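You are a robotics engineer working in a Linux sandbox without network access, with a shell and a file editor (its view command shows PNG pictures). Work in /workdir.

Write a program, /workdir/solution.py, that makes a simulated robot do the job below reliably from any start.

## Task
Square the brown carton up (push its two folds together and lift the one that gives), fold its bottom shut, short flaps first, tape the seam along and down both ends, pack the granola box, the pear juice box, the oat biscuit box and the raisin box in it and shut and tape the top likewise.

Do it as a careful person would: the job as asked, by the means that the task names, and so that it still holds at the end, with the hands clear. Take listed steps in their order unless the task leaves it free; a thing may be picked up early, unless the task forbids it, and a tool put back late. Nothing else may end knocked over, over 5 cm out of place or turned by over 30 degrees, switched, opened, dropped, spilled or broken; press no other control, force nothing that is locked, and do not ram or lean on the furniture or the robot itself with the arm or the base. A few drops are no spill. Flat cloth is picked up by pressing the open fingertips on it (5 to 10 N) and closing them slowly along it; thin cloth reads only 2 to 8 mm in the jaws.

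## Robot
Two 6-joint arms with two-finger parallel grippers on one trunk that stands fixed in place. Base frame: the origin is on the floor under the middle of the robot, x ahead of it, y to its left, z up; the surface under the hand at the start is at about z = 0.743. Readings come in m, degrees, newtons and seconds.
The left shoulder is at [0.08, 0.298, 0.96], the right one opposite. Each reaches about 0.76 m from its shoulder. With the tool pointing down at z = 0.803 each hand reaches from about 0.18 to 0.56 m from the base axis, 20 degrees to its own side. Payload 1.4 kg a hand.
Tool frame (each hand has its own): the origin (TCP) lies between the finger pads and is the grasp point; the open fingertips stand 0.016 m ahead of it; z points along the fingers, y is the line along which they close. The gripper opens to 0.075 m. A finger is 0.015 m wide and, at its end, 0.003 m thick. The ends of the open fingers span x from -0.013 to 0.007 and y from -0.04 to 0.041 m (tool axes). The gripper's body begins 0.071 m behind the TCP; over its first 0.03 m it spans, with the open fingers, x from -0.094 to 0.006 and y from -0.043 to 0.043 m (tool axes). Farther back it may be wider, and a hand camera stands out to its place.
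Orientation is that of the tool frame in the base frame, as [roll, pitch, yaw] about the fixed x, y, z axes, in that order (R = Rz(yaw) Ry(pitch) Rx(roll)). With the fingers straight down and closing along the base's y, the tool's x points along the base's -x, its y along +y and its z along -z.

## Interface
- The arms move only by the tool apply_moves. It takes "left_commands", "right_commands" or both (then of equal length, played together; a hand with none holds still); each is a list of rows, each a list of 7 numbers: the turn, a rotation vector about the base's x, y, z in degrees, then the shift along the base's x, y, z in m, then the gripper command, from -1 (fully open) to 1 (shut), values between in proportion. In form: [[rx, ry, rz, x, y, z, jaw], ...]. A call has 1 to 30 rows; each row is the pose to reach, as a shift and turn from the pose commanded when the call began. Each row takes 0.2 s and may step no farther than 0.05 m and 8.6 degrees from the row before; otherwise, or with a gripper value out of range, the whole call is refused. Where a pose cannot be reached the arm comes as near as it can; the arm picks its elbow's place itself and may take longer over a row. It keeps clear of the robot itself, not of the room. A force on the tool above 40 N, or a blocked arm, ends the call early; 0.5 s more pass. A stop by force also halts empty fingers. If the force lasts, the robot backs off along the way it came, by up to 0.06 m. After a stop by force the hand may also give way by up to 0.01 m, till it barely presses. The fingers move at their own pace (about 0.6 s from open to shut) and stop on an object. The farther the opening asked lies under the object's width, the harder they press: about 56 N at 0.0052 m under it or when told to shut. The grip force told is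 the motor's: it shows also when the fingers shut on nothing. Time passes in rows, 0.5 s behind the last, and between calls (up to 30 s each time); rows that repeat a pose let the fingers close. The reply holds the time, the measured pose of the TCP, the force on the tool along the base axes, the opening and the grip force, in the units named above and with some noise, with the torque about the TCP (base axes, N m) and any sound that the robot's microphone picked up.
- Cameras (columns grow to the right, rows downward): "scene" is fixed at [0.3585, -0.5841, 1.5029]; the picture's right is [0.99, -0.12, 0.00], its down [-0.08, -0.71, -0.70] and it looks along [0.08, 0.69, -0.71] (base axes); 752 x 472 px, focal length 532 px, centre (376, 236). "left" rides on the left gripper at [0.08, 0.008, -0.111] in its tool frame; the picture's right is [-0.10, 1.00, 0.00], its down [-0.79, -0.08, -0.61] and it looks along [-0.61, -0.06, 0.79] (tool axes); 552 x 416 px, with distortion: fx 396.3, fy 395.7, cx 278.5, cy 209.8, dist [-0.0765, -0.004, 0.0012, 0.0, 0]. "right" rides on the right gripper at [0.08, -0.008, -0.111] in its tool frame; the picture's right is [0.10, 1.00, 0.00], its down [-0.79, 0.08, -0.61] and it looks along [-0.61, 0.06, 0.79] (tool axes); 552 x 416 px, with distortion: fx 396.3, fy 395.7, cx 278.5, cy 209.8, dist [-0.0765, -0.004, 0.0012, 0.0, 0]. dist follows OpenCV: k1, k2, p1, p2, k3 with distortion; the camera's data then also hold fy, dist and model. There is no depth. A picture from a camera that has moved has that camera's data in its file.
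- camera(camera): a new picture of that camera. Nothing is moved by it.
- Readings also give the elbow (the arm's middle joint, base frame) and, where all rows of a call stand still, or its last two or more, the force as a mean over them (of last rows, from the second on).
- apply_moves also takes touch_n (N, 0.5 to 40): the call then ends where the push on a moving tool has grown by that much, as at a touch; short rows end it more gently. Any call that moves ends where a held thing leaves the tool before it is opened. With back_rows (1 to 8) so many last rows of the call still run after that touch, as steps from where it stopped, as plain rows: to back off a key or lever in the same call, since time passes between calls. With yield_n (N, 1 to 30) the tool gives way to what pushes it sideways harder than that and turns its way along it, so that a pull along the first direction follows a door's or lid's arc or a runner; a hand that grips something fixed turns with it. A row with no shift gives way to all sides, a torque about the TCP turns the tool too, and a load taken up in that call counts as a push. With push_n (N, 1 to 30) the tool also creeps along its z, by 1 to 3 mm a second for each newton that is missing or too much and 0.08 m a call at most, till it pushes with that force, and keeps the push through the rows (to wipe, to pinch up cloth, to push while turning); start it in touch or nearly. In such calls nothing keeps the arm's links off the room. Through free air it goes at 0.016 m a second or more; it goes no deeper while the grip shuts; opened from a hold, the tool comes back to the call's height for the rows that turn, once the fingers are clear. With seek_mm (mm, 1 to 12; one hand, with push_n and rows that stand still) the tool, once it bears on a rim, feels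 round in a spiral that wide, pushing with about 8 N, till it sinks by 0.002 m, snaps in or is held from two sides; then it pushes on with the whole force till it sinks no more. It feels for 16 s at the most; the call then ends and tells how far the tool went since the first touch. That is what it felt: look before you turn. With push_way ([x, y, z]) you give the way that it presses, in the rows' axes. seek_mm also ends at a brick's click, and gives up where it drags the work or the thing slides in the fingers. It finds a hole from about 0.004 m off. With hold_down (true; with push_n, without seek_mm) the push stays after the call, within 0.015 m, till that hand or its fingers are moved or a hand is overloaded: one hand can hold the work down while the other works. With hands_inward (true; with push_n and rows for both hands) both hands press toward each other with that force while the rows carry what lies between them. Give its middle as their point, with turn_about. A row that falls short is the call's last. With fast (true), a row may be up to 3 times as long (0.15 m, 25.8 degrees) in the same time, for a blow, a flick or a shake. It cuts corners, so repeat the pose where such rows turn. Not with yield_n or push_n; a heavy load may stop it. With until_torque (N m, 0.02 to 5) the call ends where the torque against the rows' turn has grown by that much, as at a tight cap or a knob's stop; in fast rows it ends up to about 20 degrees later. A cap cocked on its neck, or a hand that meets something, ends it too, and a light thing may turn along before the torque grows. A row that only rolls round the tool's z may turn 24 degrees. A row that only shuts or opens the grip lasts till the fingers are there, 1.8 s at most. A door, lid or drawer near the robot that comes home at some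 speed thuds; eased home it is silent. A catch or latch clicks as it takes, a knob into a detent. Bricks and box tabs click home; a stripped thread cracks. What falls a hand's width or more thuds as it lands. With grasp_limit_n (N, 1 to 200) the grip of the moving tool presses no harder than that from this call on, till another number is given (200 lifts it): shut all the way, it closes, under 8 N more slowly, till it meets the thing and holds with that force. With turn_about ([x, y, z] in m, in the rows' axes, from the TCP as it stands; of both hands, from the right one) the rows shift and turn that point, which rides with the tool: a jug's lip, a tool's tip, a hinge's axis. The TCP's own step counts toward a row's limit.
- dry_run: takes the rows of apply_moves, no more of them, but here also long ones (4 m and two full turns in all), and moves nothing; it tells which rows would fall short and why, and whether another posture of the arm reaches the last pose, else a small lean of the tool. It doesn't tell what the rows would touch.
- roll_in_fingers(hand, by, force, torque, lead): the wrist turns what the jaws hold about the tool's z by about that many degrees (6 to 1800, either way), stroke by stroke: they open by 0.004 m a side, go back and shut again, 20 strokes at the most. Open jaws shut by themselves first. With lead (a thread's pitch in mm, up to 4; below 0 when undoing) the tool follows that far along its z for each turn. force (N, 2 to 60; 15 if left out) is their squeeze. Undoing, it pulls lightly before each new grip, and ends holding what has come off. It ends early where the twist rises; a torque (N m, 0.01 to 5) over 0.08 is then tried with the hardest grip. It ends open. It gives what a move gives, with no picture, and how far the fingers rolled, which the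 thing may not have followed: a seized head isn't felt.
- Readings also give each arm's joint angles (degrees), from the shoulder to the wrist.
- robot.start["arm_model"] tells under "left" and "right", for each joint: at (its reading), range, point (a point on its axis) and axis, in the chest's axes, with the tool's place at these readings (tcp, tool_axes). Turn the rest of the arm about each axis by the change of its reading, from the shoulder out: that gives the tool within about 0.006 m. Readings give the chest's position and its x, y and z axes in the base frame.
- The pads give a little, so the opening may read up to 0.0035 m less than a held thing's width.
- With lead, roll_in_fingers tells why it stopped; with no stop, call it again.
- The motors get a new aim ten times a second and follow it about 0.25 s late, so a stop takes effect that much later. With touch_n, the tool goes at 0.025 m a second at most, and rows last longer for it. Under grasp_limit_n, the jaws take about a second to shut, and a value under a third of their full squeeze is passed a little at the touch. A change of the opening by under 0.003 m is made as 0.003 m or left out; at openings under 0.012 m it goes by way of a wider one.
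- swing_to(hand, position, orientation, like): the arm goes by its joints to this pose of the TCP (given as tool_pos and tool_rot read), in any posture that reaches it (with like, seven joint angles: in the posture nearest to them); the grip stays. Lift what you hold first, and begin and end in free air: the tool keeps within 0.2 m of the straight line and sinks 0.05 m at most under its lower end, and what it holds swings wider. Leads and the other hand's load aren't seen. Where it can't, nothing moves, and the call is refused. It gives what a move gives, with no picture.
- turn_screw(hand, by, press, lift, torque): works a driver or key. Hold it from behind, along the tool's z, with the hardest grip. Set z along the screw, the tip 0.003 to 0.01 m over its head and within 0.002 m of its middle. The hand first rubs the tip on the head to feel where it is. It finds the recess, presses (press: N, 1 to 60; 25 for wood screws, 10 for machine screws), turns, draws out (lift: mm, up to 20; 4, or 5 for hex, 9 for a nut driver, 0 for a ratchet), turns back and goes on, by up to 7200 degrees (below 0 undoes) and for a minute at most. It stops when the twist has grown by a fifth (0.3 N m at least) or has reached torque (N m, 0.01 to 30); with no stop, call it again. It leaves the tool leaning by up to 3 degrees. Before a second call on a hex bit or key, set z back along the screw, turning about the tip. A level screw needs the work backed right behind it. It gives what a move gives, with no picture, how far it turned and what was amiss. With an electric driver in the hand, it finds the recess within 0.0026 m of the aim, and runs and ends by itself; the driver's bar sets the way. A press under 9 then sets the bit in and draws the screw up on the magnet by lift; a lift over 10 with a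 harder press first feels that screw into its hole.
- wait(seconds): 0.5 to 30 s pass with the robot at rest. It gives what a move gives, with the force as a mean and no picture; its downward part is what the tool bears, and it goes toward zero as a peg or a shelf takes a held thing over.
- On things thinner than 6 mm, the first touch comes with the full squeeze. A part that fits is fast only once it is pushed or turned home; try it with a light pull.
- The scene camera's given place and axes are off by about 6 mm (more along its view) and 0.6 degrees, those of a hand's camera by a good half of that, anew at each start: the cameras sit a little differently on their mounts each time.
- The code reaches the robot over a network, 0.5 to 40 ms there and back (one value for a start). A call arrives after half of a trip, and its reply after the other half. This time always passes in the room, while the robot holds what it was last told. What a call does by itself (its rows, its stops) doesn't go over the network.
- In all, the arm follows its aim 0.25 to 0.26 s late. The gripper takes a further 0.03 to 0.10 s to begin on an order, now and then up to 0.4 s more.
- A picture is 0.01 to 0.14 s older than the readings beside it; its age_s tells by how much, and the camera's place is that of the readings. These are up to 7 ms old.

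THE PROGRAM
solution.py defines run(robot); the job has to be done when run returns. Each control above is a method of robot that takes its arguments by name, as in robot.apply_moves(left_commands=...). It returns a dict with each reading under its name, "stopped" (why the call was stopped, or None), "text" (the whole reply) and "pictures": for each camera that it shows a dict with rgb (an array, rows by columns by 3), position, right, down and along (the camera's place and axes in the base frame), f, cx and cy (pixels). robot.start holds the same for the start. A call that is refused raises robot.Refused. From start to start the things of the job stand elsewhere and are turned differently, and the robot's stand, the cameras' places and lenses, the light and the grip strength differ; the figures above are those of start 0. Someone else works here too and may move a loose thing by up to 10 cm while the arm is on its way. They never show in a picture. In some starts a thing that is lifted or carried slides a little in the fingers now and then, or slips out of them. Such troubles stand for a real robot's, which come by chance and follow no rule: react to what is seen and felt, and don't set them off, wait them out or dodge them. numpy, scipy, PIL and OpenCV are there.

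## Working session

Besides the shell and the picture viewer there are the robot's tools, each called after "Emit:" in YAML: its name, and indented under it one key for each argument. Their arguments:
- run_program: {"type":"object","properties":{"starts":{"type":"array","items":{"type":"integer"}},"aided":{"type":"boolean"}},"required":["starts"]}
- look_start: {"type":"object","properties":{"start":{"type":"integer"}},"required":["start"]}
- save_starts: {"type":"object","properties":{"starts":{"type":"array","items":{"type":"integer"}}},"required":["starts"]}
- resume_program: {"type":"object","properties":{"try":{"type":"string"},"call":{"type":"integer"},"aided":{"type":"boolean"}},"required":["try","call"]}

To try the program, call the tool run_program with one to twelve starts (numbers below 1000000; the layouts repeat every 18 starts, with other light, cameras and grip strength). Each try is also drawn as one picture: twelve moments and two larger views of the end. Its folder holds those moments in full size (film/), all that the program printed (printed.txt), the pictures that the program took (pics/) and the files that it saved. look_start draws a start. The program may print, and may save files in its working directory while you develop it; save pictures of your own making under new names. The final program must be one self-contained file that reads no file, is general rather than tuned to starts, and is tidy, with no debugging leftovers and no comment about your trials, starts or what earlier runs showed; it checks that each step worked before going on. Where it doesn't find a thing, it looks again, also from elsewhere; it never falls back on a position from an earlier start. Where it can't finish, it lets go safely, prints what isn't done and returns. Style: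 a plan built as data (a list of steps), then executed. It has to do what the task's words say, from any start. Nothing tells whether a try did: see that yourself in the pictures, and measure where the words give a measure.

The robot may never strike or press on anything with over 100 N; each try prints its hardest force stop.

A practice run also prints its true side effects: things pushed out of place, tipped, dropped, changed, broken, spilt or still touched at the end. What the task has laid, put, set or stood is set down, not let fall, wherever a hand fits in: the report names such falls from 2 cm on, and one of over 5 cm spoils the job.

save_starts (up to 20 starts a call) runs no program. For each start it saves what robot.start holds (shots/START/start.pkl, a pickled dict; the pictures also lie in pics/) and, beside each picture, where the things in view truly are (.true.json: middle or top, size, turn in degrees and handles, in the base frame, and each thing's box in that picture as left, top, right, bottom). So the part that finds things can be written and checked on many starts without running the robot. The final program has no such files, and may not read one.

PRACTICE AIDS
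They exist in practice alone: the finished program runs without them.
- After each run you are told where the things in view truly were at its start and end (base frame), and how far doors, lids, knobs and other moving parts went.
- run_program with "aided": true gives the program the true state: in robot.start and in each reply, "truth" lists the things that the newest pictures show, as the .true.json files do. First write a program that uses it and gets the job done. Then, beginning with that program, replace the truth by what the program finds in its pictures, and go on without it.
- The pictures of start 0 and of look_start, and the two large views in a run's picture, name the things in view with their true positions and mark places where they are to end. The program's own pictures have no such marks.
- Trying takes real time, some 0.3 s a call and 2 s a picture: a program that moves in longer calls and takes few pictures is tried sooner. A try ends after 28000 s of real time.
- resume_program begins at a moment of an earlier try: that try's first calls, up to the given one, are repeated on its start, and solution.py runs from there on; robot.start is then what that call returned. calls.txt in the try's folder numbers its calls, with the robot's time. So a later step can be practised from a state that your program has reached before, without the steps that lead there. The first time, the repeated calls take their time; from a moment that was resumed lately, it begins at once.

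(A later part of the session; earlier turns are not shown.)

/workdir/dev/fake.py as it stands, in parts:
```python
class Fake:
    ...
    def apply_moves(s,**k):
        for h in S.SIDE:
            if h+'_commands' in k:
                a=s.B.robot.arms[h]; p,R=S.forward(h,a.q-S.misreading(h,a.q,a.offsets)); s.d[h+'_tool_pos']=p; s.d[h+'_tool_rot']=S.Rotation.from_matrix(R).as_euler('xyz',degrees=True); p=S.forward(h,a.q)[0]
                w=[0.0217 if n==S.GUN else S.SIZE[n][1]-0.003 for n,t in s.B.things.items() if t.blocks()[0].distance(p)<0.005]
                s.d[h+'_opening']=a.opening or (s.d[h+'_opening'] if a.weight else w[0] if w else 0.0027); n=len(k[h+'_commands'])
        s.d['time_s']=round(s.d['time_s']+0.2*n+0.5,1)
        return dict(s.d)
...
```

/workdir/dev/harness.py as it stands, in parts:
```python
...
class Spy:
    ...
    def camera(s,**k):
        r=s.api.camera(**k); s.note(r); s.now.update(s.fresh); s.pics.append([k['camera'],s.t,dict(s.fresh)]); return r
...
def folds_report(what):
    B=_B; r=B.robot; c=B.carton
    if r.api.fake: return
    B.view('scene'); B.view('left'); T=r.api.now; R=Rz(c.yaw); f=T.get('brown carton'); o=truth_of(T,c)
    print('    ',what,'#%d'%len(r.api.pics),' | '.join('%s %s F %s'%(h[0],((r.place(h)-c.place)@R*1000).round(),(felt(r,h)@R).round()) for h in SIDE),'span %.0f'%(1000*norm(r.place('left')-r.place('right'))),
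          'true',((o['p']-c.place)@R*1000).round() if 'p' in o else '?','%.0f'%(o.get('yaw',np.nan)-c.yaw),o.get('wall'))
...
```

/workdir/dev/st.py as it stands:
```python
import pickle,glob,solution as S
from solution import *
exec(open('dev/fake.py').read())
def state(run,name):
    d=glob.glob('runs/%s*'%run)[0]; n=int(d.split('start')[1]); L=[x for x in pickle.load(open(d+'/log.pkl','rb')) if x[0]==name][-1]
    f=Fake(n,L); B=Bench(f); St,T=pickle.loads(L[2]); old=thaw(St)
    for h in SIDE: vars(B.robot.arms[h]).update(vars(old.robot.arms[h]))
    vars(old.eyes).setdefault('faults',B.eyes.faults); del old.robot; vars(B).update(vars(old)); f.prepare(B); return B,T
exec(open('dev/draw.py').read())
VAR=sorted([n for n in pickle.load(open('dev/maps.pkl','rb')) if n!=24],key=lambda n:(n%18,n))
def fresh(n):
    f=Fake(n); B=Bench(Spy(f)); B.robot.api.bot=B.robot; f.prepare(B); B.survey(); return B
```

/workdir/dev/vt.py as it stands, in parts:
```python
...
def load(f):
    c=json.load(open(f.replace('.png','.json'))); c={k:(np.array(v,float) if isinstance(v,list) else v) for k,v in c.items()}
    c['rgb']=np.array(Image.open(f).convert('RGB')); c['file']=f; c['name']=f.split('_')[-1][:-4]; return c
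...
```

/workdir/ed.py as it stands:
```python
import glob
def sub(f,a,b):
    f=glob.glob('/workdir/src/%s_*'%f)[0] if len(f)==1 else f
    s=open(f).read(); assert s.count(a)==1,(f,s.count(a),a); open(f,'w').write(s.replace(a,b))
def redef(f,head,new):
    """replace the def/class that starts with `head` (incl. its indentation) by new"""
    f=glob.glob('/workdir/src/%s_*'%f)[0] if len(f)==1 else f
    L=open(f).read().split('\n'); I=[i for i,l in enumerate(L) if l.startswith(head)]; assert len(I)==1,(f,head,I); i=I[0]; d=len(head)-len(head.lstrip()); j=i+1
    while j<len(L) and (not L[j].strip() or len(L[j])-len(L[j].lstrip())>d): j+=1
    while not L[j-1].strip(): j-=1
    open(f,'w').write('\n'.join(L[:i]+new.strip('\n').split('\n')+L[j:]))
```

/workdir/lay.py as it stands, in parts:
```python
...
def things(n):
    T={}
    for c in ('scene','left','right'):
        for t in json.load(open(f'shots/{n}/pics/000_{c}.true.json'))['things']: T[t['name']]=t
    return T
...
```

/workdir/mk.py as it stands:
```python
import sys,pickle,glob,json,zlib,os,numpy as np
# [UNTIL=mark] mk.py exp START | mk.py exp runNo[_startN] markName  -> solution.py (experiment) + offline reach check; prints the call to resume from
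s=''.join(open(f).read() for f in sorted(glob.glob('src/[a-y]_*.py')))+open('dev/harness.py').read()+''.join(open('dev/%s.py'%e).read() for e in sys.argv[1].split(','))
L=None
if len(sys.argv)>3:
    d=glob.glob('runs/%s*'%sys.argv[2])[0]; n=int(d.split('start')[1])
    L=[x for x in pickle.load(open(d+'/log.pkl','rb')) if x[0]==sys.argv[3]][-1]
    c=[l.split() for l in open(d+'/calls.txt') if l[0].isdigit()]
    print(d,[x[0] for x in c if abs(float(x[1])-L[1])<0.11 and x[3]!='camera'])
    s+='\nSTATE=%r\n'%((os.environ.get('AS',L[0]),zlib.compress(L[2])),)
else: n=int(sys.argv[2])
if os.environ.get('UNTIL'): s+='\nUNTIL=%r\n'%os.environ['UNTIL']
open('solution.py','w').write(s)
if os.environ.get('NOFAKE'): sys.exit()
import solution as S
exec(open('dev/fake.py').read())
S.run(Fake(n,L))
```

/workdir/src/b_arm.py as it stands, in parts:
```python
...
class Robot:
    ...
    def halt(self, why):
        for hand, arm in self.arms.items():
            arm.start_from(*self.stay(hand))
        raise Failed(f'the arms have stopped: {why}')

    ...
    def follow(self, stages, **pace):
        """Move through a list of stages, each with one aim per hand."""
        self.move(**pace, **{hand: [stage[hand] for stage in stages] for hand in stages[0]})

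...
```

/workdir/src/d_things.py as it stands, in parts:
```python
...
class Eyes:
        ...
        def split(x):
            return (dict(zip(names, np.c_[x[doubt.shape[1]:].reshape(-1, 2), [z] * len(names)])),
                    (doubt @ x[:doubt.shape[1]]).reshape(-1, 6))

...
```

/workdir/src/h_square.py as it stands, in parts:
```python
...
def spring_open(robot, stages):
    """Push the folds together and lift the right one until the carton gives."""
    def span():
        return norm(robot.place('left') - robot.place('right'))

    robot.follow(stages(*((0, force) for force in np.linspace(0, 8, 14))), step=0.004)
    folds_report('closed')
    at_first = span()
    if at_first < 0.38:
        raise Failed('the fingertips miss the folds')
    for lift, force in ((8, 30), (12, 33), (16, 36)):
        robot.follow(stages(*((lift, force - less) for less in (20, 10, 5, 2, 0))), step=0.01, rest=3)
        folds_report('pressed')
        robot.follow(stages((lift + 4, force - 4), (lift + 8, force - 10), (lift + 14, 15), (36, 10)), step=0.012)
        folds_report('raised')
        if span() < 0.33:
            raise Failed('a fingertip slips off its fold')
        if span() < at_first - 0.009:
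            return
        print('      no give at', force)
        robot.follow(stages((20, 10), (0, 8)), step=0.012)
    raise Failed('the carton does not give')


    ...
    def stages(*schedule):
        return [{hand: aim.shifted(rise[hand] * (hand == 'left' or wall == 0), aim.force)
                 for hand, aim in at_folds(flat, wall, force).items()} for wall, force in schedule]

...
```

View /workdir/v/a.png

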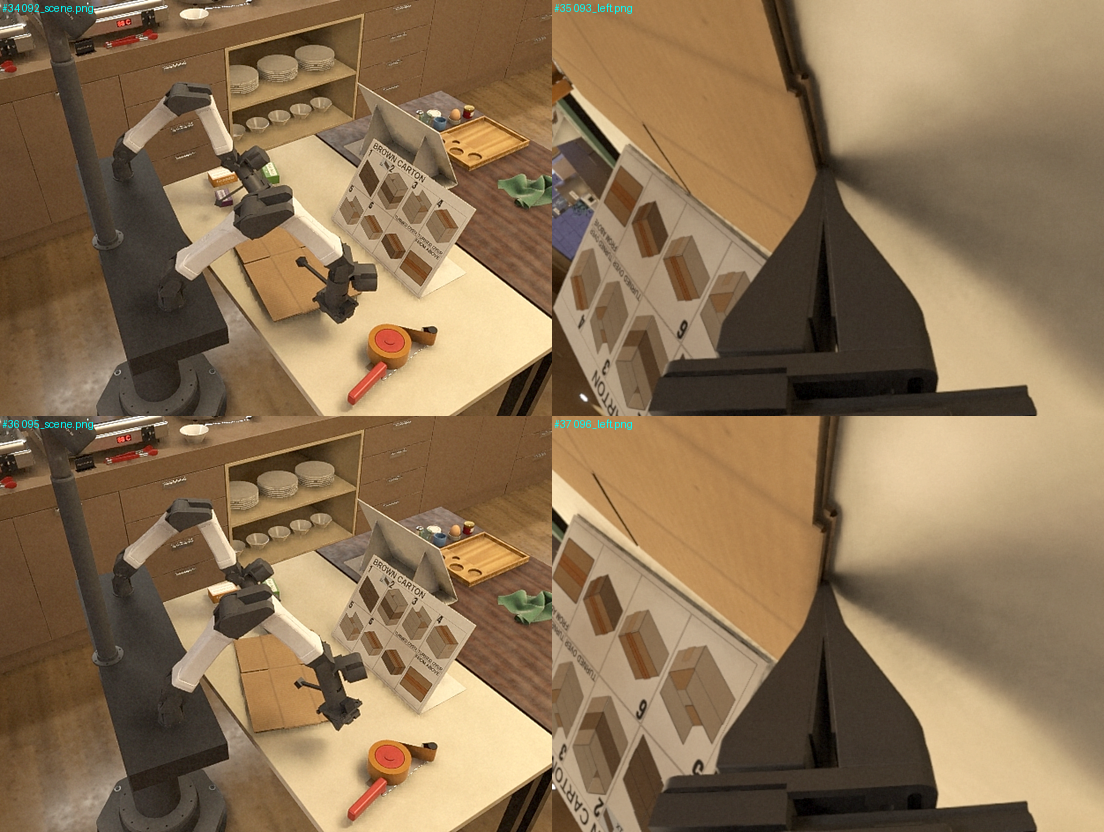

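```bash
cd /workdir && sed -n 95,400p src/b_arm.py
```

```text
@dataclass
class Aim:
    """Where a point of the tool is to be, how the tool is turned and what force it exerts there."""
    p: np.ndarray
    R: np.ndarray
    force: np.ndarray = field(default_factory=ZERO.copy)
    point: np.ndarray = field(default_factory=TIP.copy)

    @property
    def tcp(self):
        return self.p - self.R @ self.point

    def __getitem__(self, index):
        return replace(self, p=self.p[index] if self.p.ndim > 1 else self.p,
                       R=self.R[index] if self.R.ndim > 2 else self.R)

    def shifted(self, by, force=ZERO):
        return replace(self, p=self.p + by, force=force)

    def toward(self, goal, share):
        start = self.tcp + self.R @ goal.point
        return Aim(start + (goal.p - start) * share, from_rotvec(to_rotvec(goal.R @ self.R.T) * share) @ self.R,
                   self.force + (goal.force - self.force) * share, goal.point)

    def rows_to(self, goal, step, turn):
        shift, angle = norm(goal.p - self.tcp - self.R @ goal.point), norm(to_rotvec(goal.R @ self.R.T))
        return max(1, math.ceil(max(shift / step, angle / turn, norm(goal.force - self.force) / 4) - 1e-6))


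class Arm:
    """What is known of one arm: its aim, its last command and what it carries."""

    def __init__(self, hand):
        self.hand = hand
        self.opening = FULL_OPENING
        self.offsets = np.zeros(6)                 # of the joints, from their readings
        self.aim = self.q = self.command = self.drag = self.trim = None
        self.weight = self.weight_at = self.load_balls = None
        self.carry()

    def start_from(self, p, R):
        self.q = really(self.hand, inverse(self.hand, p, R)[0], self.offsets)
        self.command, self.aim = Aim(p, R, point=ZERO), self.aim_at(self.q)
        self.drag, self.trim = np.zeros(6), np.zeros(6)

    def carry(self, weight=0.0, weight_at=ZERO, balls=()):
        self.weight, self.weight_at, self.load_balls = weight, weight_at, np.reshape(balls, (-1, 5))

    def balls(self, q, opening=None):
        """Centres, radii and leeways of the balls that cover the hand, its load and, last, the arm's links."""
        tool = np.vstack([hand_balls(self.opening if opening is None else opening), self.load_balls])
        shoulder, elbow, wrist, knuckle, R = joint_places(self.hand, q)
        motor = knuckle - 0.068 * (R @ Rz(-q[..., 5]))[..., 0]
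        links = [motor, knuckle, *(wrist + (elbow - wrist) * k for k in (0, 0.25, 0.5, 0.75, 1)),
                 *(elbow + (shoulder - elbow) * k for k in (0.3, 0.6))]
        on_tool = knuckle[..., None, :] + (tool[:, :3] + WRIST_TO_TCP) @ np.swapaxes(R, -1, -2)
        return (np.concatenate([on_tool, np.stack(links, axis=-2)], axis=-2),
                np.r_[tool[:, 3], 0.04, 0.04, 0.045, 0.04, 0.04, 0.052, 0.07, 0.045, 0.045], np.r_[tool[:, 4], np.zeros(9)])

    def joints(self, aim):
        """Joint angles for an aim, and how many degrees they stay inside their range."""
        q, stretch = inverse(self.hand, aim.tcp, aim.R)
        read = q - misreading(self.hand, q, self.offsets)
        return q, np.minimum(np.minimum(read - Q_MIN, Q_MAX - read).min(axis=-1), 600 * stretch)

    def aim_at(self, q):
        return Aim(*forward(self.hand, q), point=ZERO)

    def solve(self, aim):
        """Joint angles for an aim; at the end of the arm's reach the tool may lean a little."""
        def miss(angles):
            got = self.aim_at(angles)
            return np.r_[(got.p + got.R @ aim.point - aim.p) / 0.004, to_rotvec(got.R @ aim.R.T) / 15]

        q, slack = self.joints(aim)
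        if slack < 2:
            error = misreading(self.hand, q, self.offsets) * (1, 1, 0, 1, 1, 1)
            low, high = Q_MIN + error + vec(2, 2, 12, 2, 2, 2), Q_MAX + error - 2
            q = optimize.least_squares(miss, np.clip(q, low + 0.01, high - 0.01), bounds=(low, high), max_nfev=20).x
            if norm(miss(q)) > 1:
                raise Failed(f'the {self.hand} hand cannot reach {aim.p.round(3)}')
        return q

    def commands(self, path, joints):
        """Poses to command so that the soft, sticky joints follow a path of aims."""
        result = []
        read = joints - misreading(self.hand, np.array(joints), self.offsets)
        for aim, q, motors, ahead in zip(path, joints, read, joints[1:] + joints[-1:]):
            self.drag = np.clip(self.drag + 6 * (q - self.q), -friction(q), friction(q))
            self.aim, self.q = aim, q
            lean = lean_for(self.hand, q, aim.force, aim.point) + lean_for(self.hand, q, self.weight * UP, self.weight_at)
            lead = (ahead - q) * (0, 0, 0, 0.6, 0.6, 0.6)
            target = np.clip(motors + self.drag + self.trim + lean + lead, Q_MIN + 1, Q_MAX - 1)
            result.append(Aim(*forward(self.hand, target), point=ZERO))
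        return result


class Robot:
    """Moves both arms along lines, with forces, and round obstacles."""

    def __init__(self, api):
        self.api = api
        self.reply = api.start
        self.heard = ''
        self.random = np.random.default_rng(0)
        self.arms = {hand: Arm(hand) for hand in SIDE}
        for hand, arm in self.arms.items():
            arm.start_from(*self.reading(hand))

    def reading(self, hand):
        R = Rotation.from_euler('xyz', self.reply[hand + '_tool_rot'], degrees=True).as_matrix()
        return vec(*self.reply[hand + '_tool_pos']), R

    def posture(self, hand):
        """The joint angles that an arm has got to."""
        return really(hand, inverse(hand, *self.reading(hand))[0], self.arms[hand].offsets)

    def place(self, hand):
        """Where the aimed point of a tool has got to."""
        p, R = forward(hand, self.posture(hand))
        return p + R @ self.aim(hand).point

    def aim(self, hand):
        return self.arms[hand].aim

    def opening(self, hand):
        return self.reply[hand + '_opening']

    def picture(self, camera):
        return self.api.camera(camera=camera)['pictures'][camera]

    def play(self, paths, rest=1, **options):
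        """Follow one aim a row with each hand in paths."""
        count = max(map(len, paths.values())) + rest
        paths = {hand: path + path[-1:] * (count - len(path)) for hand, path in paths.items()}
        joints = {hand: [self.arms[hand].solve(aim) for aim in path] for hand, path in paths.items()}
        ahead = {hand: self.arms[hand].commands(paths[hand], joints[hand]) for hand in paths}
        for _ in range(count + 2):
            marks, rows = {hand: [self.arms[hand].command] + ahead[hand] for hand in paths}, {hand: [] for hand in paths}
            for i in range(max(map(len, ahead.values()))):
                parts = max(m[i].rows_to(m[i + 1], 0.048, 8.4) for m in marks.values())
                for hand, m in marks.items():
                    rows[hand] += [m[i].toward(m[i + 1], (k + 1) / parts) for k in range(parts)]
            played = self.send({hand: rows[hand][:30] for hand in paths}, options)
            ahead = {hand: rows[hand][played:] for hand in paths}
            if not any(ahead.values()):
                return
        self.halt('they do not get on')

    def send(self, rows, options):
        """One call to the robot; gives how many rows were played.

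        It does no harm where a call ends because a row falls a little short or a flap slips from between the jaws.
        """
        call = {}
        for hand, poses in rows.items():
            origin, jaw = self.arms[hand].command, 1 - 2 * self.arms[hand].opening / FULL_OPENING
            call[hand + '_commands'] = [np.r_[to_rotvec(pose.R @ origin.R.T), pose.p - origin.p, jaw].tolist() for pose in poses]
        self.reply = self.api.apply_moves(**call, **options)
        text, stopped = self.reply['text'], self.reply['stopped']
        self.heard += ''.join(line for line in text.splitlines() if 'heard' in line)
        slipped = re.search(r'row (\d+) \((\w+) hand\): the held thing left', stopped or '')
        short = re.search(r'out of reach.*?row (\d+).*?short by ([\d.]+) m', text)
        if stopped and (not slipped or self.arms[slipped[2]].weight) or short and float(short[2]) > 0.035:
            self.halt(stopped or 'a pose is out of reach')
        played = int((slipped or short)[1]) if slipped or short else max(map(len, rows.values()))
        for hand, arm in self.arms.items():
            if slipped or f'{hand} hand out of reach' in text:
                arm.command = Aim(*self.stay(hand), point=ZERO)
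            elif hand in rows:
                arm.command = rows[hand][played - 1]
        return played

    def halt(self, why):
        for hand, arm in self.arms.items():
            arm.start_from(*self.stay(hand))
        raise Failed(f'the arms have stopped: {why}')

    def stay(self, hand):
        """Make a hand's measured pose the commanded one, and give it."""
        pose = self.reading(hand)
        with contextlib.suppress(self.api.Refused):
            self.reply = self.api.swing_to(hand=hand, position=self.reply[hand + '_tool_pos'], orientation=self.reply[hand + '_tool_rot'])
        return pose

    def move(self, step=0.035, turn=7.0, rest=1, touch=None, **routes):
        """Go on straight lines through one aim or a list of aims per hand; the hands keep in step."""
        routes = {hand: [self.aim(hand)] + (r if isinstance(r, list) else [r]) for hand, r in routes.items()}
        legs = max(map(len, routes.values()))
        routes = {hand: r + r[-1:] * (legs - len(r)) for hand, r in routes.items()}
        paths = {hand: [] for hand in routes}
        for i in range(legs - 1):
            count = max(r[i].rows_to(r[i + 1], step, turn) for r in routes.values())
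            for hand, r in routes.items():
                paths[hand] += [r[i].toward(r[i + 1], (k + 1) / count) for k in range(count)]
        self.play(paths, rest, **{'touch_n': touch} if touch else {})

    def follow(self, stages, **pace):
        """Move through a list of stages, each with one aim per hand."""
        self.move(**pace, **{hand: [stage[hand] for stage in stages] for hand in stages[0]})

    def grip(self, limit=200, **openings):
        for hand, opening in openings.items():
            self.arms[hand].opening = opening
        self.play({hand: [self.aim(hand)] for hand in openings}, rest=3, grasp_limit_n=limit)

    def wait(self, seconds):
        self.reply = self.api.wait(seconds=seconds)

    def stiffen(self, *hands, gain=0.6):
        """From now on, make up for part of what the joints miss of their aim."""
        for hand in hands:
            arm, most = self.arms[hand], vec(2, 2, 2, 6, 6, 3)
            miss = arm.q - self.posture(hand)
            arm.trim = np.clip(arm.trim + gain * miss * (miss * arm.drag > 0), -most, most)
            arm.drag = np.clip(arm.drag + 4 * miss, -friction(arm.q), friction(arm.q))

    def relax(self, *hands):
        for hand in hands:
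            self.arms[hand].trim = np.zeros(6)

    def settle(self, *hands):
        """Bring tools that hang in free air right to their aims."""
        self.stiffen(*hands, gain=0.9)
        self.play({hand: [self.aim(hand)] for hand in hands})

    def apart(self, left, right):
        """The least distance between the arms, for joint angles of both."""
        (a, a_radii, _), (b, b_radii, _) = self.arms['left'].balls(left), self.arms['right'].balls(right)
        return np.min(norm(a[..., None, :] - b[..., None, :, :]) - b_radii - a_radii[:, None], axis=(-1, -2))

    def room(self, hand, q, obstacles, other=None, opening=None, touching=False):
        """An arm's least distance from the obstacles, the robot's body and the other arm at angles `other`."""
        centres, radii, leeway = self.arms[hand].balls(q, opening)
        foot = Block(ARM_BASE[hand] - 0.03 * UP, np.eye(3), vec(0.13, 0.13, 0.16))
        trunk = replace(TRUNK, centre=TRUNK.centre + 0.65 * np.maximum(truing(self.arms[hand].offsets) * EX, 0))
        gaps = [block.distance(centres) - radii + leeway * (touching and block.touchable) for block in [trunk, MAST, *obstacles]]
        gap = np.minimum(np.min(gaps, axis=(0, -1)), (foot.distance(centres) - radii)[..., :-6].min(axis=-1))
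        return gap if other is None else np.minimum(gap, self.apart(**{hand: q, OTHER[hand]: other}) - 0.01)

    def comfort(self, hand, stages, opening=None):
        """How much room and reach candidates have to spare; a stage is (aims, obstacles[, the other arm's angles])."""
        solved = [self.arms[hand].joints(stage[0]) for stage in stages]
        spare = np.atleast_1d(0.002 * np.min(np.broadcast_arrays(*[slack for _, slack in solved]), axis=0))
        for (q, _), (_, *around) in zip(solved, stages):
            fit = spare > 0
            q = np.broadcast_to(q, (len(spare), 6))[fit]
            spare[fit] = np.minimum(spare[fit], self.room(hand, q, *around, opening=opening, touching=True))
        return spare

    def route(self, hand, goal, obstacles, other, clearance=0.025):
        """Joint angles that lead to the goal with room to spare, by way of up to two corners."""
        start = self.arms[hand].q
        at_start, at_goal = self.room(hand, np.array([start, goal]), obstacles, other) - 0.003

        def clear(a, b):
            q = np.linspace(a, b, int(norm((b - a) * SWEEP) / 0.015) + 2)
            needed = np.minimum(at_start + 0.1 * norm((q - start) * SWEEP), at_goal + 0.1 * norm((q - goal) * SWEEP))
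            return np.all(self.room(hand, q, obstacles, other) >= np.minimum(needed, clearance))

        if clear(start, goal):
            return [start, goal]
        scatter = self.random.normal(0, (0.6, 0.6, 0.7, 1, 1, 1), (1200, 6)) * np.linspace(8, 70, 1200)[:, None]
        corners = np.clip(start + (goal - start) * self.random.uniform(size=(1200, 1)) + scatter,
                          Q_MIN + (50, 30, 18, 4, 4, 4), Q_MAX - (80, 20, 14, 4, 4, 4))
        from_start, from_goal = [], [goal]
        for q in corners[self.room(hand, corners, obstacles, other) > clearance]:
            if clear(start, q):
                from_start.append(q)
                for corner in from_goal[:8]:
                    if clear(q, corner):
                        return [start, q, corner, goal]
            elif clear(q, goal):
                from_goal.append(q)
                for corner in from_start[:8]:
                    if clear(corner, q):
                        return [start, corner, q, goal]
        if clearance < 0.01:
            raise Failed(f'the {hand} arm finds no free way')
        return self.route(hand, goal, obstacles, other, clearance - 0.01)

    def travel(self, obstacles, opening=None, pace=1.0, **goals):
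        """Go to aims through free air: both hands at once where they stay apart, else one after the other."""
        ends, ways = {hand: arm.q for hand, arm in self.arms.items()}, {}
        solved = {hand: self.arms[hand].solve(goal) for hand, goal in goals.items()}
        for hand in sorted(goals, key=lambda hand: self.apart(**{**ends, hand: solved[hand]}) < 0.02):
            arm = self.arms[hand]
            final = arm.opening if opening is None else opening
            arm.opening, ends[hand] = max(arm.opening, final), solved[hand]
            corners = self.route(hand, ends[hand], obstacles, ends[OTHER[hand]])
            arm.opening = final
            counts = np.ceil(np.max(np.abs(np.diff(corners, axis=0)) / (5, 6, 7, 7, 7, 8), axis=1) / pace).astype(int)
            ways[hand] = np.vstack([np.linspace(a, b, n, endpoint=False) for a, b, n in zip(corners, corners[1:], counts)]
                                   + [ends[hand]])
        self.relax(*goals)
        rows = np.arange(max(map(len, ways.values())))
        at_once = len(ways) < 2 or self.apart(**{h: q[np.minimum(rows, len(q) - 1)] for h, q in ways.items()}).min() > 0.04
        paths = {hand: [self.arms[hand].aim_at(q) for q in way[1:-1]] + [goals[hand]] for hand, way in ways.items()}
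        for group in [paths] if at_once else [{hand: path} for hand, path in paths.items()]:
            self.play(group)
```

```bash
cd /workdir && ls runs/098_start13/; sed -n 84,104p runs/098_start13/calls.txt | cut -c1-260
```

```text
calls.txt
film
film.png
log.pkl
out.txt
pics
pics.pkl
printed.txt
solution.py
84 136.8 s apply_moves
85 139.9 s apply_moves
86 139.9 s camera
87 140.0 s camera
88 142.8 s apply_moves
89 142.8 s camera
90 142.8 s camera
91 145.2 s apply_moves
92 148.6 s apply_moves
93 148.6 s camera
94 148.6 s camera
95 151.2 s apply_moves
96 151.2 s camera
97 151.3 s camera
98 153.7 s apply_moves
99 156.2 s apply_moves
100 158.7 s apply_moves
101 164.3 s apply_moves
102 164.3 s camera
103 164.4 s camera
104 164.4 s camera
```

```bash
cd /workdir && sed -n 66,86p runs/098_start13/calls.txt | tr '\n' ';'; ls runs/098_start13/pics | sed -n 56,80p | tr '\n' ' '; cat runs/098_start13/pics/092_scene.json | head -c 600; grep -c "no give" runs/09*/out.txt runs/08[6-9]*/out.txt | grep -v ":0"; grep -h "raised" runs/09*/out.txt | awk '{for(i=1;i<=NF;i++) if($i=="span") printf "%s ", $(i+1)}'
```

```text
66 112.4 s apply_moves;67 112.5 s camera;68 112.5 s camera;69 112.6 s camera;70 118.2 s apply_moves;71 119.3 s apply_moves;72 122.5 s apply_moves;73 122.5 s camera;74 122.5 s camera;75 127.9 s apply_moves;76 128.0 s camera;77 128.0 s camera;78 131.0 s apply_moves;79 131.5 s camera;80 131.6 s camera;81 134.3 s apply_moves;82 134.3 s camera;83 134.4 s camera;84 136.8 s apply_moves;85 139.9 s apply_moves;86 139.9 s camera;053_left.png 054_scene.json 054_scene.png 079_left.json 079_left.png 080_right.json 080_right.png 081_scene.json 081_scene.png 086_scene.json 086_scene.png 087_left.json 087_left.png 089_scene.json 089_scene.png 090_left.json 090_left.png 092_scene.json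 092_scene.png 093_left.json 093_left.png 095_scene.json 095_scene.png 096_left.json 096_left.png {"position": [-0.0818, -1.3128, 1.9608], "right": [0.9206, -0.3905, 0.0], "down": [-0.2439, -0.5751, -0.7808], "along": [0.3049, 0.7188, -0.6247], "f": 648.4, "cx": 376.0, "cy": 236.0, "age_s": 0.093}runs/092_start11/out.txt:1
runs/098_start13/out.txt:4
384 379 399 380 386 403 379 383 385 387 388 387 385 388 385 382 388 385 385 385 480 477 476 398 378 385 385 
```

```bash
cd /workdir && cat > solution.py <<'EOF'
import time
def run(robot):
    print('START', robot.start.get('stopped'), robot.start['text'][:900])
    t=time.process_time()
    while time.process_time()-t<0.05: pass
    r=robot.apply_moves(left_commands=[[0,0,0,0,0.002,0,1]]*2,right_commands=[[0,0,0,0,-0.002,0.002,1]]*2)
    print('NEXT', r.get('stopped'), r['text'][:1200])
    r=robot.camera(camera='scene')
    print('CAM', r.get('stopped'), r['text'][:500], list(r))
EOF
```

```text
(no output)
```

Emit:
resume_program:
  try: "098_start13"
  call: 78
  aided: true

```text
start 13: the program ran to its end; ended at 132 s after 2 calls; force stops 0; side effects: bp carton is still touched; bp carton right is still touched; picture: runs/099_start13/film.png
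truly, at the start (base frame, m): granola box middle [0.317, 0.078, 0.748], turned 130.0 degrees; brown carton inside top [0.448, -0.156, 0.819], turned -110.0 degrees; pear juice box middle [0.561, 0.255, 0.748], turned -98.0 degrees; oat biscuit box middle [0.454, 0.033, 0.745], turned -169.0 degrees; raisin box middle [0.366, 0.197, 0.742], turned 85.0 degrees; brown carton back bottom flap middle [0.344, -0.299, 0.742], turned to 0.0 degrees (shut 90.0, open 0.0); brown carton front bottom flap middle [0.402, -0.139, 0.732], turned to 0.0 degrees (shut 90.0, open 0.0); brown carton left bottom flap middle [0.417, -0.107, 0.739], turned to 0.0 degrees (shut 90.0, open 0.0); brown carton right bottom flap middle [0.336, -0.334, 0.735], turned to -0.0 degrees (shut 90.0, open 0.0); brown carton back wall middle [0.433, -0.331, 0.742], turned to 178.0 degrees (shut 90.0, open 0.0); brown carton left wall middle [0.502, -0.138, 0.739], turned to 2.0 degrees (shut 90.0, open 0.0); brown carton right wall middle [0.421, -0.364, 0.735], turned to 2.0 degrees (shut 90.0, open 0.0); brown carton back top flap middle [0.521, -0.362, 0.742], turned to 0.0 degrees (shut 90.0, open 0.0); brown carton front top flap middle [0.578, -0.202, 0.732], turned to 0.0 degrees (shut 90.0, open 0.0); brown carton left top flap middle [0.586, -0.168, 0.739], turned to 0.0 degrees (shut 90.0, open 0.0); brown carton right top flap middle [0.506, -0.394, 0.735], turned to -0.0 degrees (shut 90.0, open 0.0)
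truly, at the end (base frame, m): granola box middle [0.402, 0.31, 0.748], turned -178.0 degrees; brown carton inside top [0.402, -0.094, 0.819], turned -91.0 degrees; pear juice box middle [0.565, 0.261, 0.748], turned -99.0 degrees; oat biscuit box middle [0.541, 0.367, 0.745], turned -172.0 degrees; raisin box middle [0.366, 0.197, 0.742], turned 85.0 degrees; brown carton left wall middle [0.447, -0.059, 0.742], turned to 4.1 degrees (shut 90.0, open 0.0); brown carton left bottom flap middle [0.357, -0.058, 0.743], turned to 0.0 degrees (shut 90.0, open 0.0); brown carton back wall middle [0.445, -0.264, 0.748], turned to 175.9 degrees (shut 90.0, open 0.0); brown carton right bottom flap middle [0.354, -0.298, 0.738], turned to 0.0 degrees (shut 90.0, open 0.0); brown carton left top flap middle [0.537, -0.06, 0.742], turned to -0.0 degrees (shut 90.0, open 0.0); brown carton front bottom flap middle [0.353, -0.093, 0.733], turned to 0.3 degrees (shut 90.0, open 0.0); brown carton back top flap middle [0.538, -0.265, 0.748], turned to -0.0 degrees (shut 90.0, open 0.0); brown carton back bottom flap middle [0.351, -0.263, 0.748], turned to 0.0 degrees (shut 90.0, open 0.0); brown carton front top flap middle [0.541, -0.096, 0.732], turned to 0.2 degrees (shut 90.0, open 0.0); red tape gun middle [0.51, -0.603, 0.759], turned 22.0 degrees; leaflet middle [0.784, -0.235, 0.863], turned -81.0 degrees
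truly, parts that move: brown carton back bottom flap turns from 90 (shut) to 0 (open) degrees: 0 at the start, 0 to 0 on the way, 0 at the end; brown carton front bottom flap turns from 90 (shut) to 0 (open) degrees: 0 at the start, 0 to 0.3 on the way, 0.3 at the end; brown carton left bottom flap turns from 90 (shut) to 0 (open) degrees: 0 at the start, 0 to 0 on the way, 0 at the end; brown carton right bottom flap turns from 90 (shut) to 0 (open) degrees: -0 at the start, -0 to -0 on the way, 0 at the end; brown carton back wall turns from 90 (shut) to 0 (open) degrees: 178 at the start, 175.8 to 178 on the way, 175.9 at the end; brown carton left wall turns from 90 (shut) to 0 (open) degrees: 2 at the start, 2 to 4.2 on the way, 4.1 at the end; brown carton right wall turns from 90 (shut) to 0 (open) degrees: 2 at the start, 2 to 4.2 on the way, 4.1 at the end; brown carton back top flap turns from 90 (shut) to 0 (open) degrees: 0 at the start, 0 to 0 on the way, -0 at the end
START None time_s: 131.0
left_tool_pos: [0.4336, 0.0198, 0.7568]
left_tool_rot: [-129.9, 17.1, -168.0]
left_wrist_force: [3.2, 23.9, 3.4]
left_mean force: [3.7, 23.67, 3.47]
left_torque: [0.41, -0.04, 0.17]
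left_opening: 0.0
left_grip_force: 31.8
left_joint angles: [23.2, 46.2, 0.0, 117.4, -27.9, 58.8, 40.1]
left_elbow: [0.253, 0.2169, 1.1431]
right_tool_pos: [0.4475, -0.3869, 0.759]
right_tool_rot: [175.0, -7.9, 102.5]
right_wrist_force: [2.1, -25.1, -1.2]
right_mean force: [1.87, -26.32, -0.97]
right_torque: [-0.5, -0.06, 0.09]
right_opening: 0.0
right_grip_force: 39.1
right_joint angles: [-21.8, 47.2, 0.0, 92.6, 40.5, 80.6, 56.0]
right_elbow: [0.2589, -0.379, 1.1391]
left joints allow a turn about the tool's z of: [160.0, -70.0]
right joints allow a turn about the tool's z of: [60.0, -180.0]
chest position: [-0.0001, -0.0002, 0.9601]
chest axes: [[1.0, 0.0, 0.0001], [0.0, 1.0, 0.0], [-0.0001, 0.
NEXT None time_s: 132.4
left_tool_pos: [0.4355, 0.0282, 0.7535]
left_tool_rot: [-130.8, 16.9, -167.4]
left_wrist_force: [0.4, 2.5, 1.4]
left_torque: [-0.03, 0.03, -0.01]
left_opening: 0.0
left_grip_force: 32.3
left_joint angles: [22.3, 46.2, 0.0, 117.6, -27.1, 59.2, 39.5]
left_elbow: [0.2551, 0.2203, 1.1431]
right_tool_pos: [0.4481, -0.396, 0.7581]
right_tool_rot: [175.0, -6.4, 102.1]
right_wrist_force: [-1.0, -1.7, -0.5]
right_torque: [0.06, -0.05, 0.01]
right_opening: 0.0
right_grip_force: 39.4
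right_joint angles: [-22.4, 47.1, 0.0, 92.5, 39.8, 81.9, 55.8]
right_elbow: [0.257, -0.3811, 1.14]
left joints allow a turn about the tool's z of: [160.0, -70.0]
right joints allow a turn about the tool's z of: [60.0, -180.0]
chest position: [-0.0, -0.0002, 0.9601]
chest axes: [[1.0, 0.0, 0.0], [0.0, 1.0, 0.0], [0.0, 0.0, 1.0]]
CAM None taken ['stopped', 'text', 'taken', 'truth', 'pictures']
```

```bash
cd /workdir && cat > solution.py <<'EOF'
import time
def show(n,r):
    print(n, r['time_s'], r.get('stopped'), r['left_wrist_force'], r['right_wrist_force'], r['left_tool_pos'], r['right_tool_pos'],[l for l in r['text'].split('\n') if not l.startswith(('left_','right_','chest','time_s','left joints','right joints'))])
def run(robot):
    for i in range(4):
        show('still',robot.apply_moves(left_commands=[[0,0,0,0,0,0,1]]*2,right_commands=[[0,0,0,0,0,0,1]]*2))
EOF
```

```text
(no output)
```

Emit:
resume_program:
  try: "098_start13"
  call: 78

```text
start 13: the program ran to its end; ended at 135 s after 4 calls; force stops 0; side effects: bp carton is still touched; bp carton right is still touched; picture: runs/100_start13/film.png
truly, at the start (base frame, m): granola box middle [0.317, 0.078, 0.748], turned 130.0 degrees; brown carton inside top [0.448, -0.156, 0.819], turned -110.0 degrees; pear juice box middle [0.561, 0.255, 0.748], turned -98.0 degrees; oat biscuit box middle [0.454, 0.033, 0.745], turned -169.0 degrees; raisin box middle [0.366, 0.197, 0.742], turned 85.0 degrees; brown carton back bottom flap middle [0.344, -0.299, 0.742], turned to 0.0 degrees (shut 90.0, open 0.0); brown carton front bottom flap middle [0.402, -0.139, 0.732], turned to 0.0 degrees (shut 90.0, open 0.0); brown carton left bottom flap middle [0.417, -0.107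, 0.739], turned to 0.0 degrees (shut 90.0, open 0.0); brown carton right bottom flap middle [0.336, -0.334, 0.735], turned to -0.0 degrees (shut 90.0, open 0.0); brown carton back wall middle [0.433, -0.331, 0.742], turned to 178.0 degrees (shut 90.0, open 0.0); brown carton left wall middle [0.502, -0.138, 0.739], turned to 2.0 degrees (shut 90.0, open 0.0); brown carton right wall middle [0.421, -0.364, 0.735], turned to 2.0 degrees (shut 90.0, open 0.0); brown carton back top flap middle [0.521, -0.362, 0.742], turned to 0.0 degrees (shut 90.0, open 0.0); brown carton front top flap middle [0.578, -0.202, 0.732], turned to 0.0 degrees (shut 90.0, open 0.0); brown carton left top flap middle [0.586, -0.168, 0.739], turned to 0.0 degrees (shut 90.0, open 0.0); brown carton right top flap middle [0.506, -0.394, 0.735], turned to -0.0 degrees (shut 90.0, open 0.0)
truly, at the end (base frame, m): brown carton middle [0.447, -0.094, 0.732], turned -91.0 degrees; granola box middle [0.402, 0.31, 0.748], turned -178.0 degrees; pear juice box middle [0.565, 0.261, 0.748], turned -99.0 degrees; raisin box middle [0.366, 0.197, 0.742], turned 85.0 degrees; brown carton left wall middle [0.447, -0.059, 0.742], turned to 4.1 degrees (shut 90.0, open 0.0); brown carton left bottom flap middle [0.357, -0.058, 0.743], turned to 0.0 degrees (shut 90.0, open 0.0); brown carton back wall middle [0.445, -0.264, 0.748], turned to 175.9 degrees (shut 90.0, open 0.0); brown carton right bottom flap middle [0.354, -0.298, 0.738], turned to 0.0 degrees (shut 90.0, open 0.0); brown carton left top flap middle [0.537, -0.06, 0.742], turned to -0.0 degrees (shut 90.0, open 0.0); brown carton front bottom flap middle [0.353, -0.093, 0.733], turned to 0.3 degrees (shut 90.0, open 0.0); brown carton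 back top flap middle [0.538, -0.265, 0.748], turned to -0.0 degrees (shut 90.0, open 0.0); brown carton back bottom flap middle [0.351, -0.263, 0.748], turned to 0.0 degrees (shut 90.0, open 0.0); red tape gun middle [0.51, -0.603, 0.759], turned 22.0 degrees; leaflet middle [0.784, -0.235, 0.863], turned -81.0 degrees
truly, parts that move: brown carton back bottom flap turns from 90 (shut) to 0 (open) degrees: 0 at the start, 0 to 0 on the way, 0 at the end; brown carton front bottom flap turns from 90 (shut) to 0 (open) degrees: 0 at the start, 0 to 0.3 on the way, 0.3 at the end; brown carton left bottom flap turns from 90 (shut) to 0 (open) degrees: 0 at the start, 0 to 0 on the way, 0 at the end; brown carton right bottom flap turns from 90 (shut) to 0 (open) degrees: -0 at the start, -0 to -0 on the way, 0 at the end; brown carton back wall turns from 90 (shut) to 0 (open) degrees: 178 at the start, 175.8 to 178 on the way, 175.9 at the end; brown carton left wall turns from 90 (shut) to 0 (open) degrees: 2 at the start, 2 to 4.2 on the way, 4.1 at the end; brown carton right wall turns from 90 (shut) to 0 (open) degrees: 2 at the start, 2 to 2 on the way, 2 at the end; brown carton back top flap turns from 90 (shut) to 0 (open) degrees: 0 at the start, 0 to 0 on the way, -0 at the end
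still 132.4 None [0.2, 2.7, 1.5] [0.4, -2.3, 0.2] [0.4354, 0.0281, 0.7536] [0.4485, -0.396, 0.758] []
still 133.3 None [0.5, 2.5, 0.2] [0.7, -1.3, -0.1] [0.4354, 0.0281, 0.7536] [0.4485, -0.396, 0.758] []
still 134.3 None [-0.1, 2.3, 1.5] [0.4, -0.7, -1.2] [0.4354, 0.0281, 0.7536] [0.4485, -0.396, 0.758] []
still 135.2 None [0.6, 2.4, -0.1] [-0.4, -2.0, -0.6] [0.4354, 0.0281, 0.7536] [0.4485, -0.396, 0.758] []
```

```bash
cd /workdir && python3 - <<'EOF'
exec(open('ed.py').read())
sub('h','''        robot.follow(stages(*((lift, force - less) for less in (20, 10, 5, 2, 0))), step=0.01, rest=3)
        folds_report('pressed')
        robot.follow(stages((lift + 4, force - 4), (lift + 8, force - 10), (lift + 14, 15), (36, 10)), step=0.012)
        folds_report('raised')
''','''        pressing = [(lift, force - less) for less in (20, 10, 5, 2, *[0] * 6)]
        robot.follow(stages(*pressing, (lift + 4, force - 4), (lift + 8, force - 10), (lift + 14, 15), (36, 10)), step=0.012)
        folds_report('raised')
        if span() > at_first + 0.03:
            robot.halt('they no longer push')
''')
EOF
cat dev/sv.py | head -30; cat dev/all.py; NOFAKE=1 python3 mk.py p 0; time timeout 500 python3 dev/sv.py 098_25 098_7 098_11 098_13 098_10 098_15 2>&1 | tail -12 | cut -c1-220
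```

```text
# python3 dev/sv.py [run_start ...] : offline survey on saved tours -> errors, v/a.png, dev/tours.pkl
import sys,os,io,contextlib,multiprocessing as mp
os.environ['OMP_NUM_THREADS']=os.environ['OPENBLAS_NUM_THREADS']='1'
exec(open('dev/spots.py').read())
def tours():
    o={}
    for d in sorted(glob.glob('runs/*')):
        if os.path.exists(d+'/pics.pkl') and os.path.exists(d+'/out.txt') and ('mark survey' in open(d+'/out.txt').read() or 'look the table over' in open(d+'/out.txt').read() or d[5:8]=='088') and d[5:8]>='047': o[int(d.split('start')[1])]=d
    return list(o.values())
def tour_of(d):
    V=[];T={}
    for i in range(14 if d[5:8]<='088' else 18):
        V.append(raw_view(d,i)); T.update(V[-1].truth)
    return V,T
def one(d):
    V,T=tour_of(d); th,tab=Eyes().survey(V,.74); o=[]
    for n in (*BOXES,GUN,LEAFLET):
        x=T.get({GUN:'red tape gun'}.get(n,n)); t=th.get(n)
        o.append(n[:4]+(' MISSING' if not t else ' ?' if not x else ' %.0f,%.0f,%.0f'%(*(t.place-vec(*x['centre']))[:2]*1000,wrap(t.yaw-x['yaw'],180 if 'box' in n else 360))))
    f=th.get(FLAT)
    if f:
        c=Carton(f.place,wrap(f.yaw+90)); k=truth_of(T,c); o.append('flat %s %.0f'%(((c.centre-k['p'])*1000).round(),wrap(f.yaw-T['brown carton']['yaw'])))
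    return d,' | '.join(o),th,tab
if __name__=='__main__' and 'LIB' not in globals():
    D=['runs/'+a.replace('_','_start') for a in sys.argv[1:]] or tours(); P=Plot(len(D),6,190); M=pickle.load(open('dev/maps.pkl','rb'))
    with mp.Pool(2) as p:
        for i,(d,s,th,tab) in enumerate(p.imap(one,D)):
            print(d[5:],s,'table',tab.size[:2],'%.0f'%heading(tab.R[:,0]),flush=True); n=int(d.split('start')[1])
            if len(th)>=6: M[n]=({k:(t.place,t.yaw) for k,t in th.items()},vars(tab),None)
            B=type('B',(),dict(table=tab,things={k:v for k,v in th.items() if k!=FLAT})); P.cell(i,d[5:]); P.bench(B)
# python3 dev/all.py [variants] : whole plan on the Fake
import sys,os,io,contextlib,re,multiprocessing as mp
os.environ['V']='100000'; os.environ['OMP_NUM_THREADS']=os.environ['OPENBLAS_NUM_THREADS']='1'
exec(open('dev/st.py').read())
if os.environ.get("OFF"): Fake.offsets=eval(os.environ["OFF"])
def one(n):
    f=io.StringIO()
    with contextlib.redirect_stdout(f): S.run(Fake(n))
    o=f.getvalue(); open('/tmp/fake%d.txt'%n,'w').write(o); L=o.split('\n')
    bad=[l[:110] for l in L if l and not l.startswith((' ','==','{'))]
    return '%3d %s shifts %d picks %d drags %d | %s'%(n,L[-3][8:],o.count('> plan_shift'),o.count('> pick_up'),o.count('> drag'),' ; '.join(dict.fromkeys(bad)))
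with mp.Pool(2) as p:
    for r in p.imap(one,list(map(int,sys.argv[1:])) or VAR): print(r,flush=True)
098_start25 gran 1,1,-1 | pear 2,1,0 | oat  -0,0,1 | rais 0,1,-0 | tape 4,4,1 | leaf ? | flat [-1.  1. -2.] 0 table [0.7 1.2] -9
098_start7 gran 0,-3,-1 | pear 1,-3,-1 | oat  2,-4,-0 | rais 3,-4,0 | tape MISSING | leaf ? | flat [-1. -3.  3.] -0 table [0.7 1.2] 36
098_start11 gran 1,1,-5 | pear 0,0,0 | oat  -0,-0,-1 | rais 2,1,-1 | tape 4,2,-0 | leaf -0,1,-0 | flat [-2. -0. -2.] 0 table [0.7 1.2] -36
098_start13 gran 1,0,-0 | pear 3,3,0 | oat  2,0,0 | rais 2,3,-0 | tape 5,2,1 | leaf ? | flat [-0. -0. -4.] 0 table [0.7 1.2] 9
098_start10 gran 1,2,-1 | pear 2,2,0 | oat  2,3,-0 | rais 3,3,-1 | tape 4,2,2 | leaf 47,-2,-1 | flat [-1. -0. -4.] 0 table [0.7 1.2] -4
098_start15 gran 2,1,0 | pear 3,2,1 | oat  2,1,1 | rais 3,2,-0 | tape 8,-2,1 | leaf ? | flat [ 3. -1. -6.] -0 table [0.7 1.2] -14
real	0m36.194s
user	1m9.276s
sys	0m1.179s
```

```bash
cd /workdir && cat dev/fake.py | head -60; timeout 560 python3 dev/all.py 25 7 11 15 21 23 92 106 89 5 2>&1 | cut -c1-400
```

```text
class Fake:
    Refused=KeyError; offsets=[[0]*6]*2
    def __init__(s,n,L=None):
        s.n=n; s.L=L; s.d=pickle.load(open(f'shots/{n if n<108 else n%18}/start.pkl','rb')); s.d['text']='time_s\nheard: rip'
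        if L: s.d=dict(pickle.loads(L[2])[0]['robot']['reply'],pictures=s.d['pictures'],text='time_s\nheard: rip')
        s.start=dict(s.d)
    def prepare(s,B):
        s.B=B
        def survey():
            th,tab,_=pickle.load(open('dev/maps.pkl','rb'))[s.n]; B.table=S.Block(**tab); B.things={k:S.Thing(k,*v) for k,v in th.items()}
            f=B.things.pop(S.FLAT); B.z=f.place[2]; B.carton=B.last_seen=S.Carton(f.place,S.wrap(f.yaw+90)); B.gun_home=B.things.get(S.GUN)
            for a,o in zip(B.robot.arms.values(),s.offsets): a.offsets=S.vec(*o); a.start_from(a.command.p,a.command.R)
            B.look()
        B.survey=survey; S.check_tape=lambda b: b.look(); S.Roller.sight=lambda r: r.bench.robot.move(right=r.at(*S.IN_SIGHT))
        B.spot=lambda *a: True; B.view=lambda *a: None
    def apply_moves(s,**k):
        for h in S.SIDE:
            if h+'_commands' in k:
                a=s.B.robot.arms[h]; p,R=S.forward(h,a.q-S.misreading(h,a.q,a.offsets)); s.d[h+'_tool_pos']=p; s.d[h+'_tool_rot']=S.Rotation.from_matrix(R).as_euler('xyz',degrees=True); p=S.forward(h,a.q)[0]
                w=[0.0217 if n==S.GUN else S.SIZE[n][1]-0.003 for n,t in s.B.things.items() if t.blocks()[0].distance(p)<0.005]
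                s.d[h+'_opening']=a.opening or (s.d[h+'_opening'] if a.weight else w[0] if w else 0.0027); n=len(k[h+'_commands'])
        s.d['time_s']=round(s.d['time_s']+0.2*n+0.5,1)
        return dict(s.d)
    def camera(s,**k): return dict(s.d)
    wait=swing_to=camera
 25 end 1023.6 cpu 30 shifts 6 picks 11 drags 1 | 
  7 end 318.6 cpu 29 shifts 2 picks 0 drags 0 | tape the bottom: 'tape gun' ; GAVE UP (Failed) at tape
 11 end 1999.8 cpu 318 shifts 10 picks 18 drags 2 | tape the top: the left arm finds no free way ; GAVE UP (Failed) at tape2
 15 end 1110.3 cpu 69 shifts 8 picks 8 drags 4 | pack a box: the carton was in the way of a box
 21 end 990.4 cpu 30 shifts 6 picks 11 drags 1 | 
 23 end 1051.6 cpu 31 shifts 6 picks 9 drags 2 | 
 92 end 1017.4 cpu 26 shifts 5 picks 11 drags 2 | 
106 end 914.7 cpu 22 shifts 5 picks 9 drags 0 | 
 89 end 1012.7 cpu 46 shifts 6 picks 11 drags 1 | 
  5 end 980.8 cpu 29 shifts 6 picks 9 drags 1 | 
```

```bash
cd /workdir && cat dev/st.py && python3 - <<'EOF'
exec(open('dev/st.py').read())
B,T=state('098_start7','survey')
M=pickle.load(open('dev/maps.pkl','rb'))
g=B.things[S.GUN]; M[7][0][S.GUN]=(g.place,g.yaw); print(g.place,g.yaw)
pickle.dump(M,open('dev/maps.pkl','wb'))
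EOF
grep -v "lag" /tmp/fake11.txt | cut -c1-150 | tail -62
```

```text
import pickle,glob,solution as S
from solution import *
exec(open('dev/fake.py').read())
def state(run,name):
    d=glob.glob('runs/%s*'%run)[0]; n=int(d.split('start')[1]); L=[x for x in pickle.load(open(d+'/log.pkl','rb')) if x[0]==name][-1]
    f=Fake(n,L); B=Bench(f); St,T=pickle.loads(L[2]); old=thaw(St)
    for h in SIDE: vars(B.robot.arms[h]).update(vars(old.robot.arms[h]))
    vars(old.eyes).setdefault('faults',B.eyes.faults); del old.robot; vars(B).update(vars(old)); f.prepare(B); return B,T
exec(open('dev/draw.py').read())
VAR=sorted([n for n in pickle.load(open('dev/maps.pkl','rb')) if n!=24],key=lambda n:(n%18,n))
def fresh(n):
    f=Fake(n); B=Bench(Spy(f)); B.robot.api.bot=B.robot; f.prepare(B); B.survey(); return B
[ 0.727 -0.118  0.733] 54.610015905316494
  > pinch_flap left at [ -10. -122.  120.] z [ 0.34  0.   -0.94] x [-0.94 -0.   -0.34]
  > choose_station (0.41 -0.03 -40) -> (0.43 -0.06 0) spare 0.023 
  > plan_shift (0.41 -0.03 -40) -> (0.43 -0.06 0)
== mark shorts2 928.7 cpu 66
  > choose_station (0.43 -0.06 0) -> (0.41 0.05 66) spare 0.006 
  > choose_station (0.43 -0.06 0) -> (0.41 0.05 66) spare 0.006 
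  > plan_shift (0.43 -0.06 0) -> (0.41 0.05 43)
  > plan_shift (0.41 0.05 43) -> (0.41 0.05 66)
  > choose_station (0.42 0.05 66) -> (0.42 0.05 66) spare 0.021 
  > pinch_flap left at [ 87.  15. 123.] z [ 0.   -0.17 -0.98] x [-0.    0.98 -0.17]
== mark longs2 1038.6 cpu 142
  > choose_station (0.42 0.05 66) -> (0.42 0.05 66) spare 0.006 
  > pick_up tape gun (0.18 -0.57 351) off -0.060 dip 80
tape the top: the left arm finds no free way
== mark fail1 1118.4 cpu 160
  > put_down (0.18 -0.57 351)
== mark rec1 1156.1 cpu 163
  > choose_station (0.42 0.05 66) -> (0.42 0.05 66) spare 0.006 
  > pick_up tape gun (0.18 -0.57 351) off -0.060 dip 80
tape the top: the left arm finds no free way
== mark fail2 1235.5 cpu 182
  > put_down (0.18 -0.57 351)
== mark rec2 1275.7 cpu 186
  > choose_station (0.42 0.05 66) -> (0.42 0.05 66) spare 0.006 
  > pick_up tape gun (0.18 -0.57 351) off -0.060 dip 80
tape the top: the left arm finds no free way
== mark fail3 1356.3 cpu 205
  > put_down (0.18 -0.57 351)
== mark rec3 1397.3 cpu 210
  > choose_station (0.42 0.05 66) -> (0.42 0.05 66) spare 0.006 
  > pick_up tape gun (0.18 -0.57 351) off -0.060 dip 80
tape the top: the left arm finds no free way
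== mark fail4 1476.1 cpu 229
  > put_down (0.18 -0.57 351)
== mark rec4 1517.5 cpu 234
  > choose_station (0.42 0.05 66) -> (0.42 0.05 66) spare 0.006 
  > pick_up tape gun (0.18 -0.57 351) off -0.060 dip 80
tape the top: the left arm finds no free way
== mark fail5 1597.5 cpu 251
  > put_down (0.18 -0.57 351)
== mark rec5 1637.9 cpu 254
  > choose_station (0.42 0.05 66) -> (0.42 0.05 66) spare 0.006 
  > pick_up tape gun (0.18 -0.57 351) off -0.060 dip 80
tape the top: the left arm finds no free way
== mark fail6 1719.7 cpu 272
  > put_down (0.18 -0.57 351)
== mark rec6 1762.5 cpu 278
  > choose_station (0.42 0.05 66) -> (0.42 0.05 66) spare 0.006 
  > pick_up tape gun (0.18 -0.57 351) off -0.060 dip 80
tape the top: the left arm finds no free way
== mark fail7 1841.3 cpu 295
  > put_down (0.18 -0.57 351)
== mark rec7 1880.2 cpu 300
  > choose_station (0.42 0.05 66) -> (0.42 0.05 66) spare 0.006 
  > pick_up tape gun (0.18 -0.57 351) off -0.060 dip 80
tape the top: the left arm finds no free way
== mark fail8 1959.2 cpu 316
  > put_down (0.18 -0.57 351)
== mark rec8 1999.8 cpu 318
GAVE UP (Failed) at tape2
== mark end 1999.8 cpu 318
```

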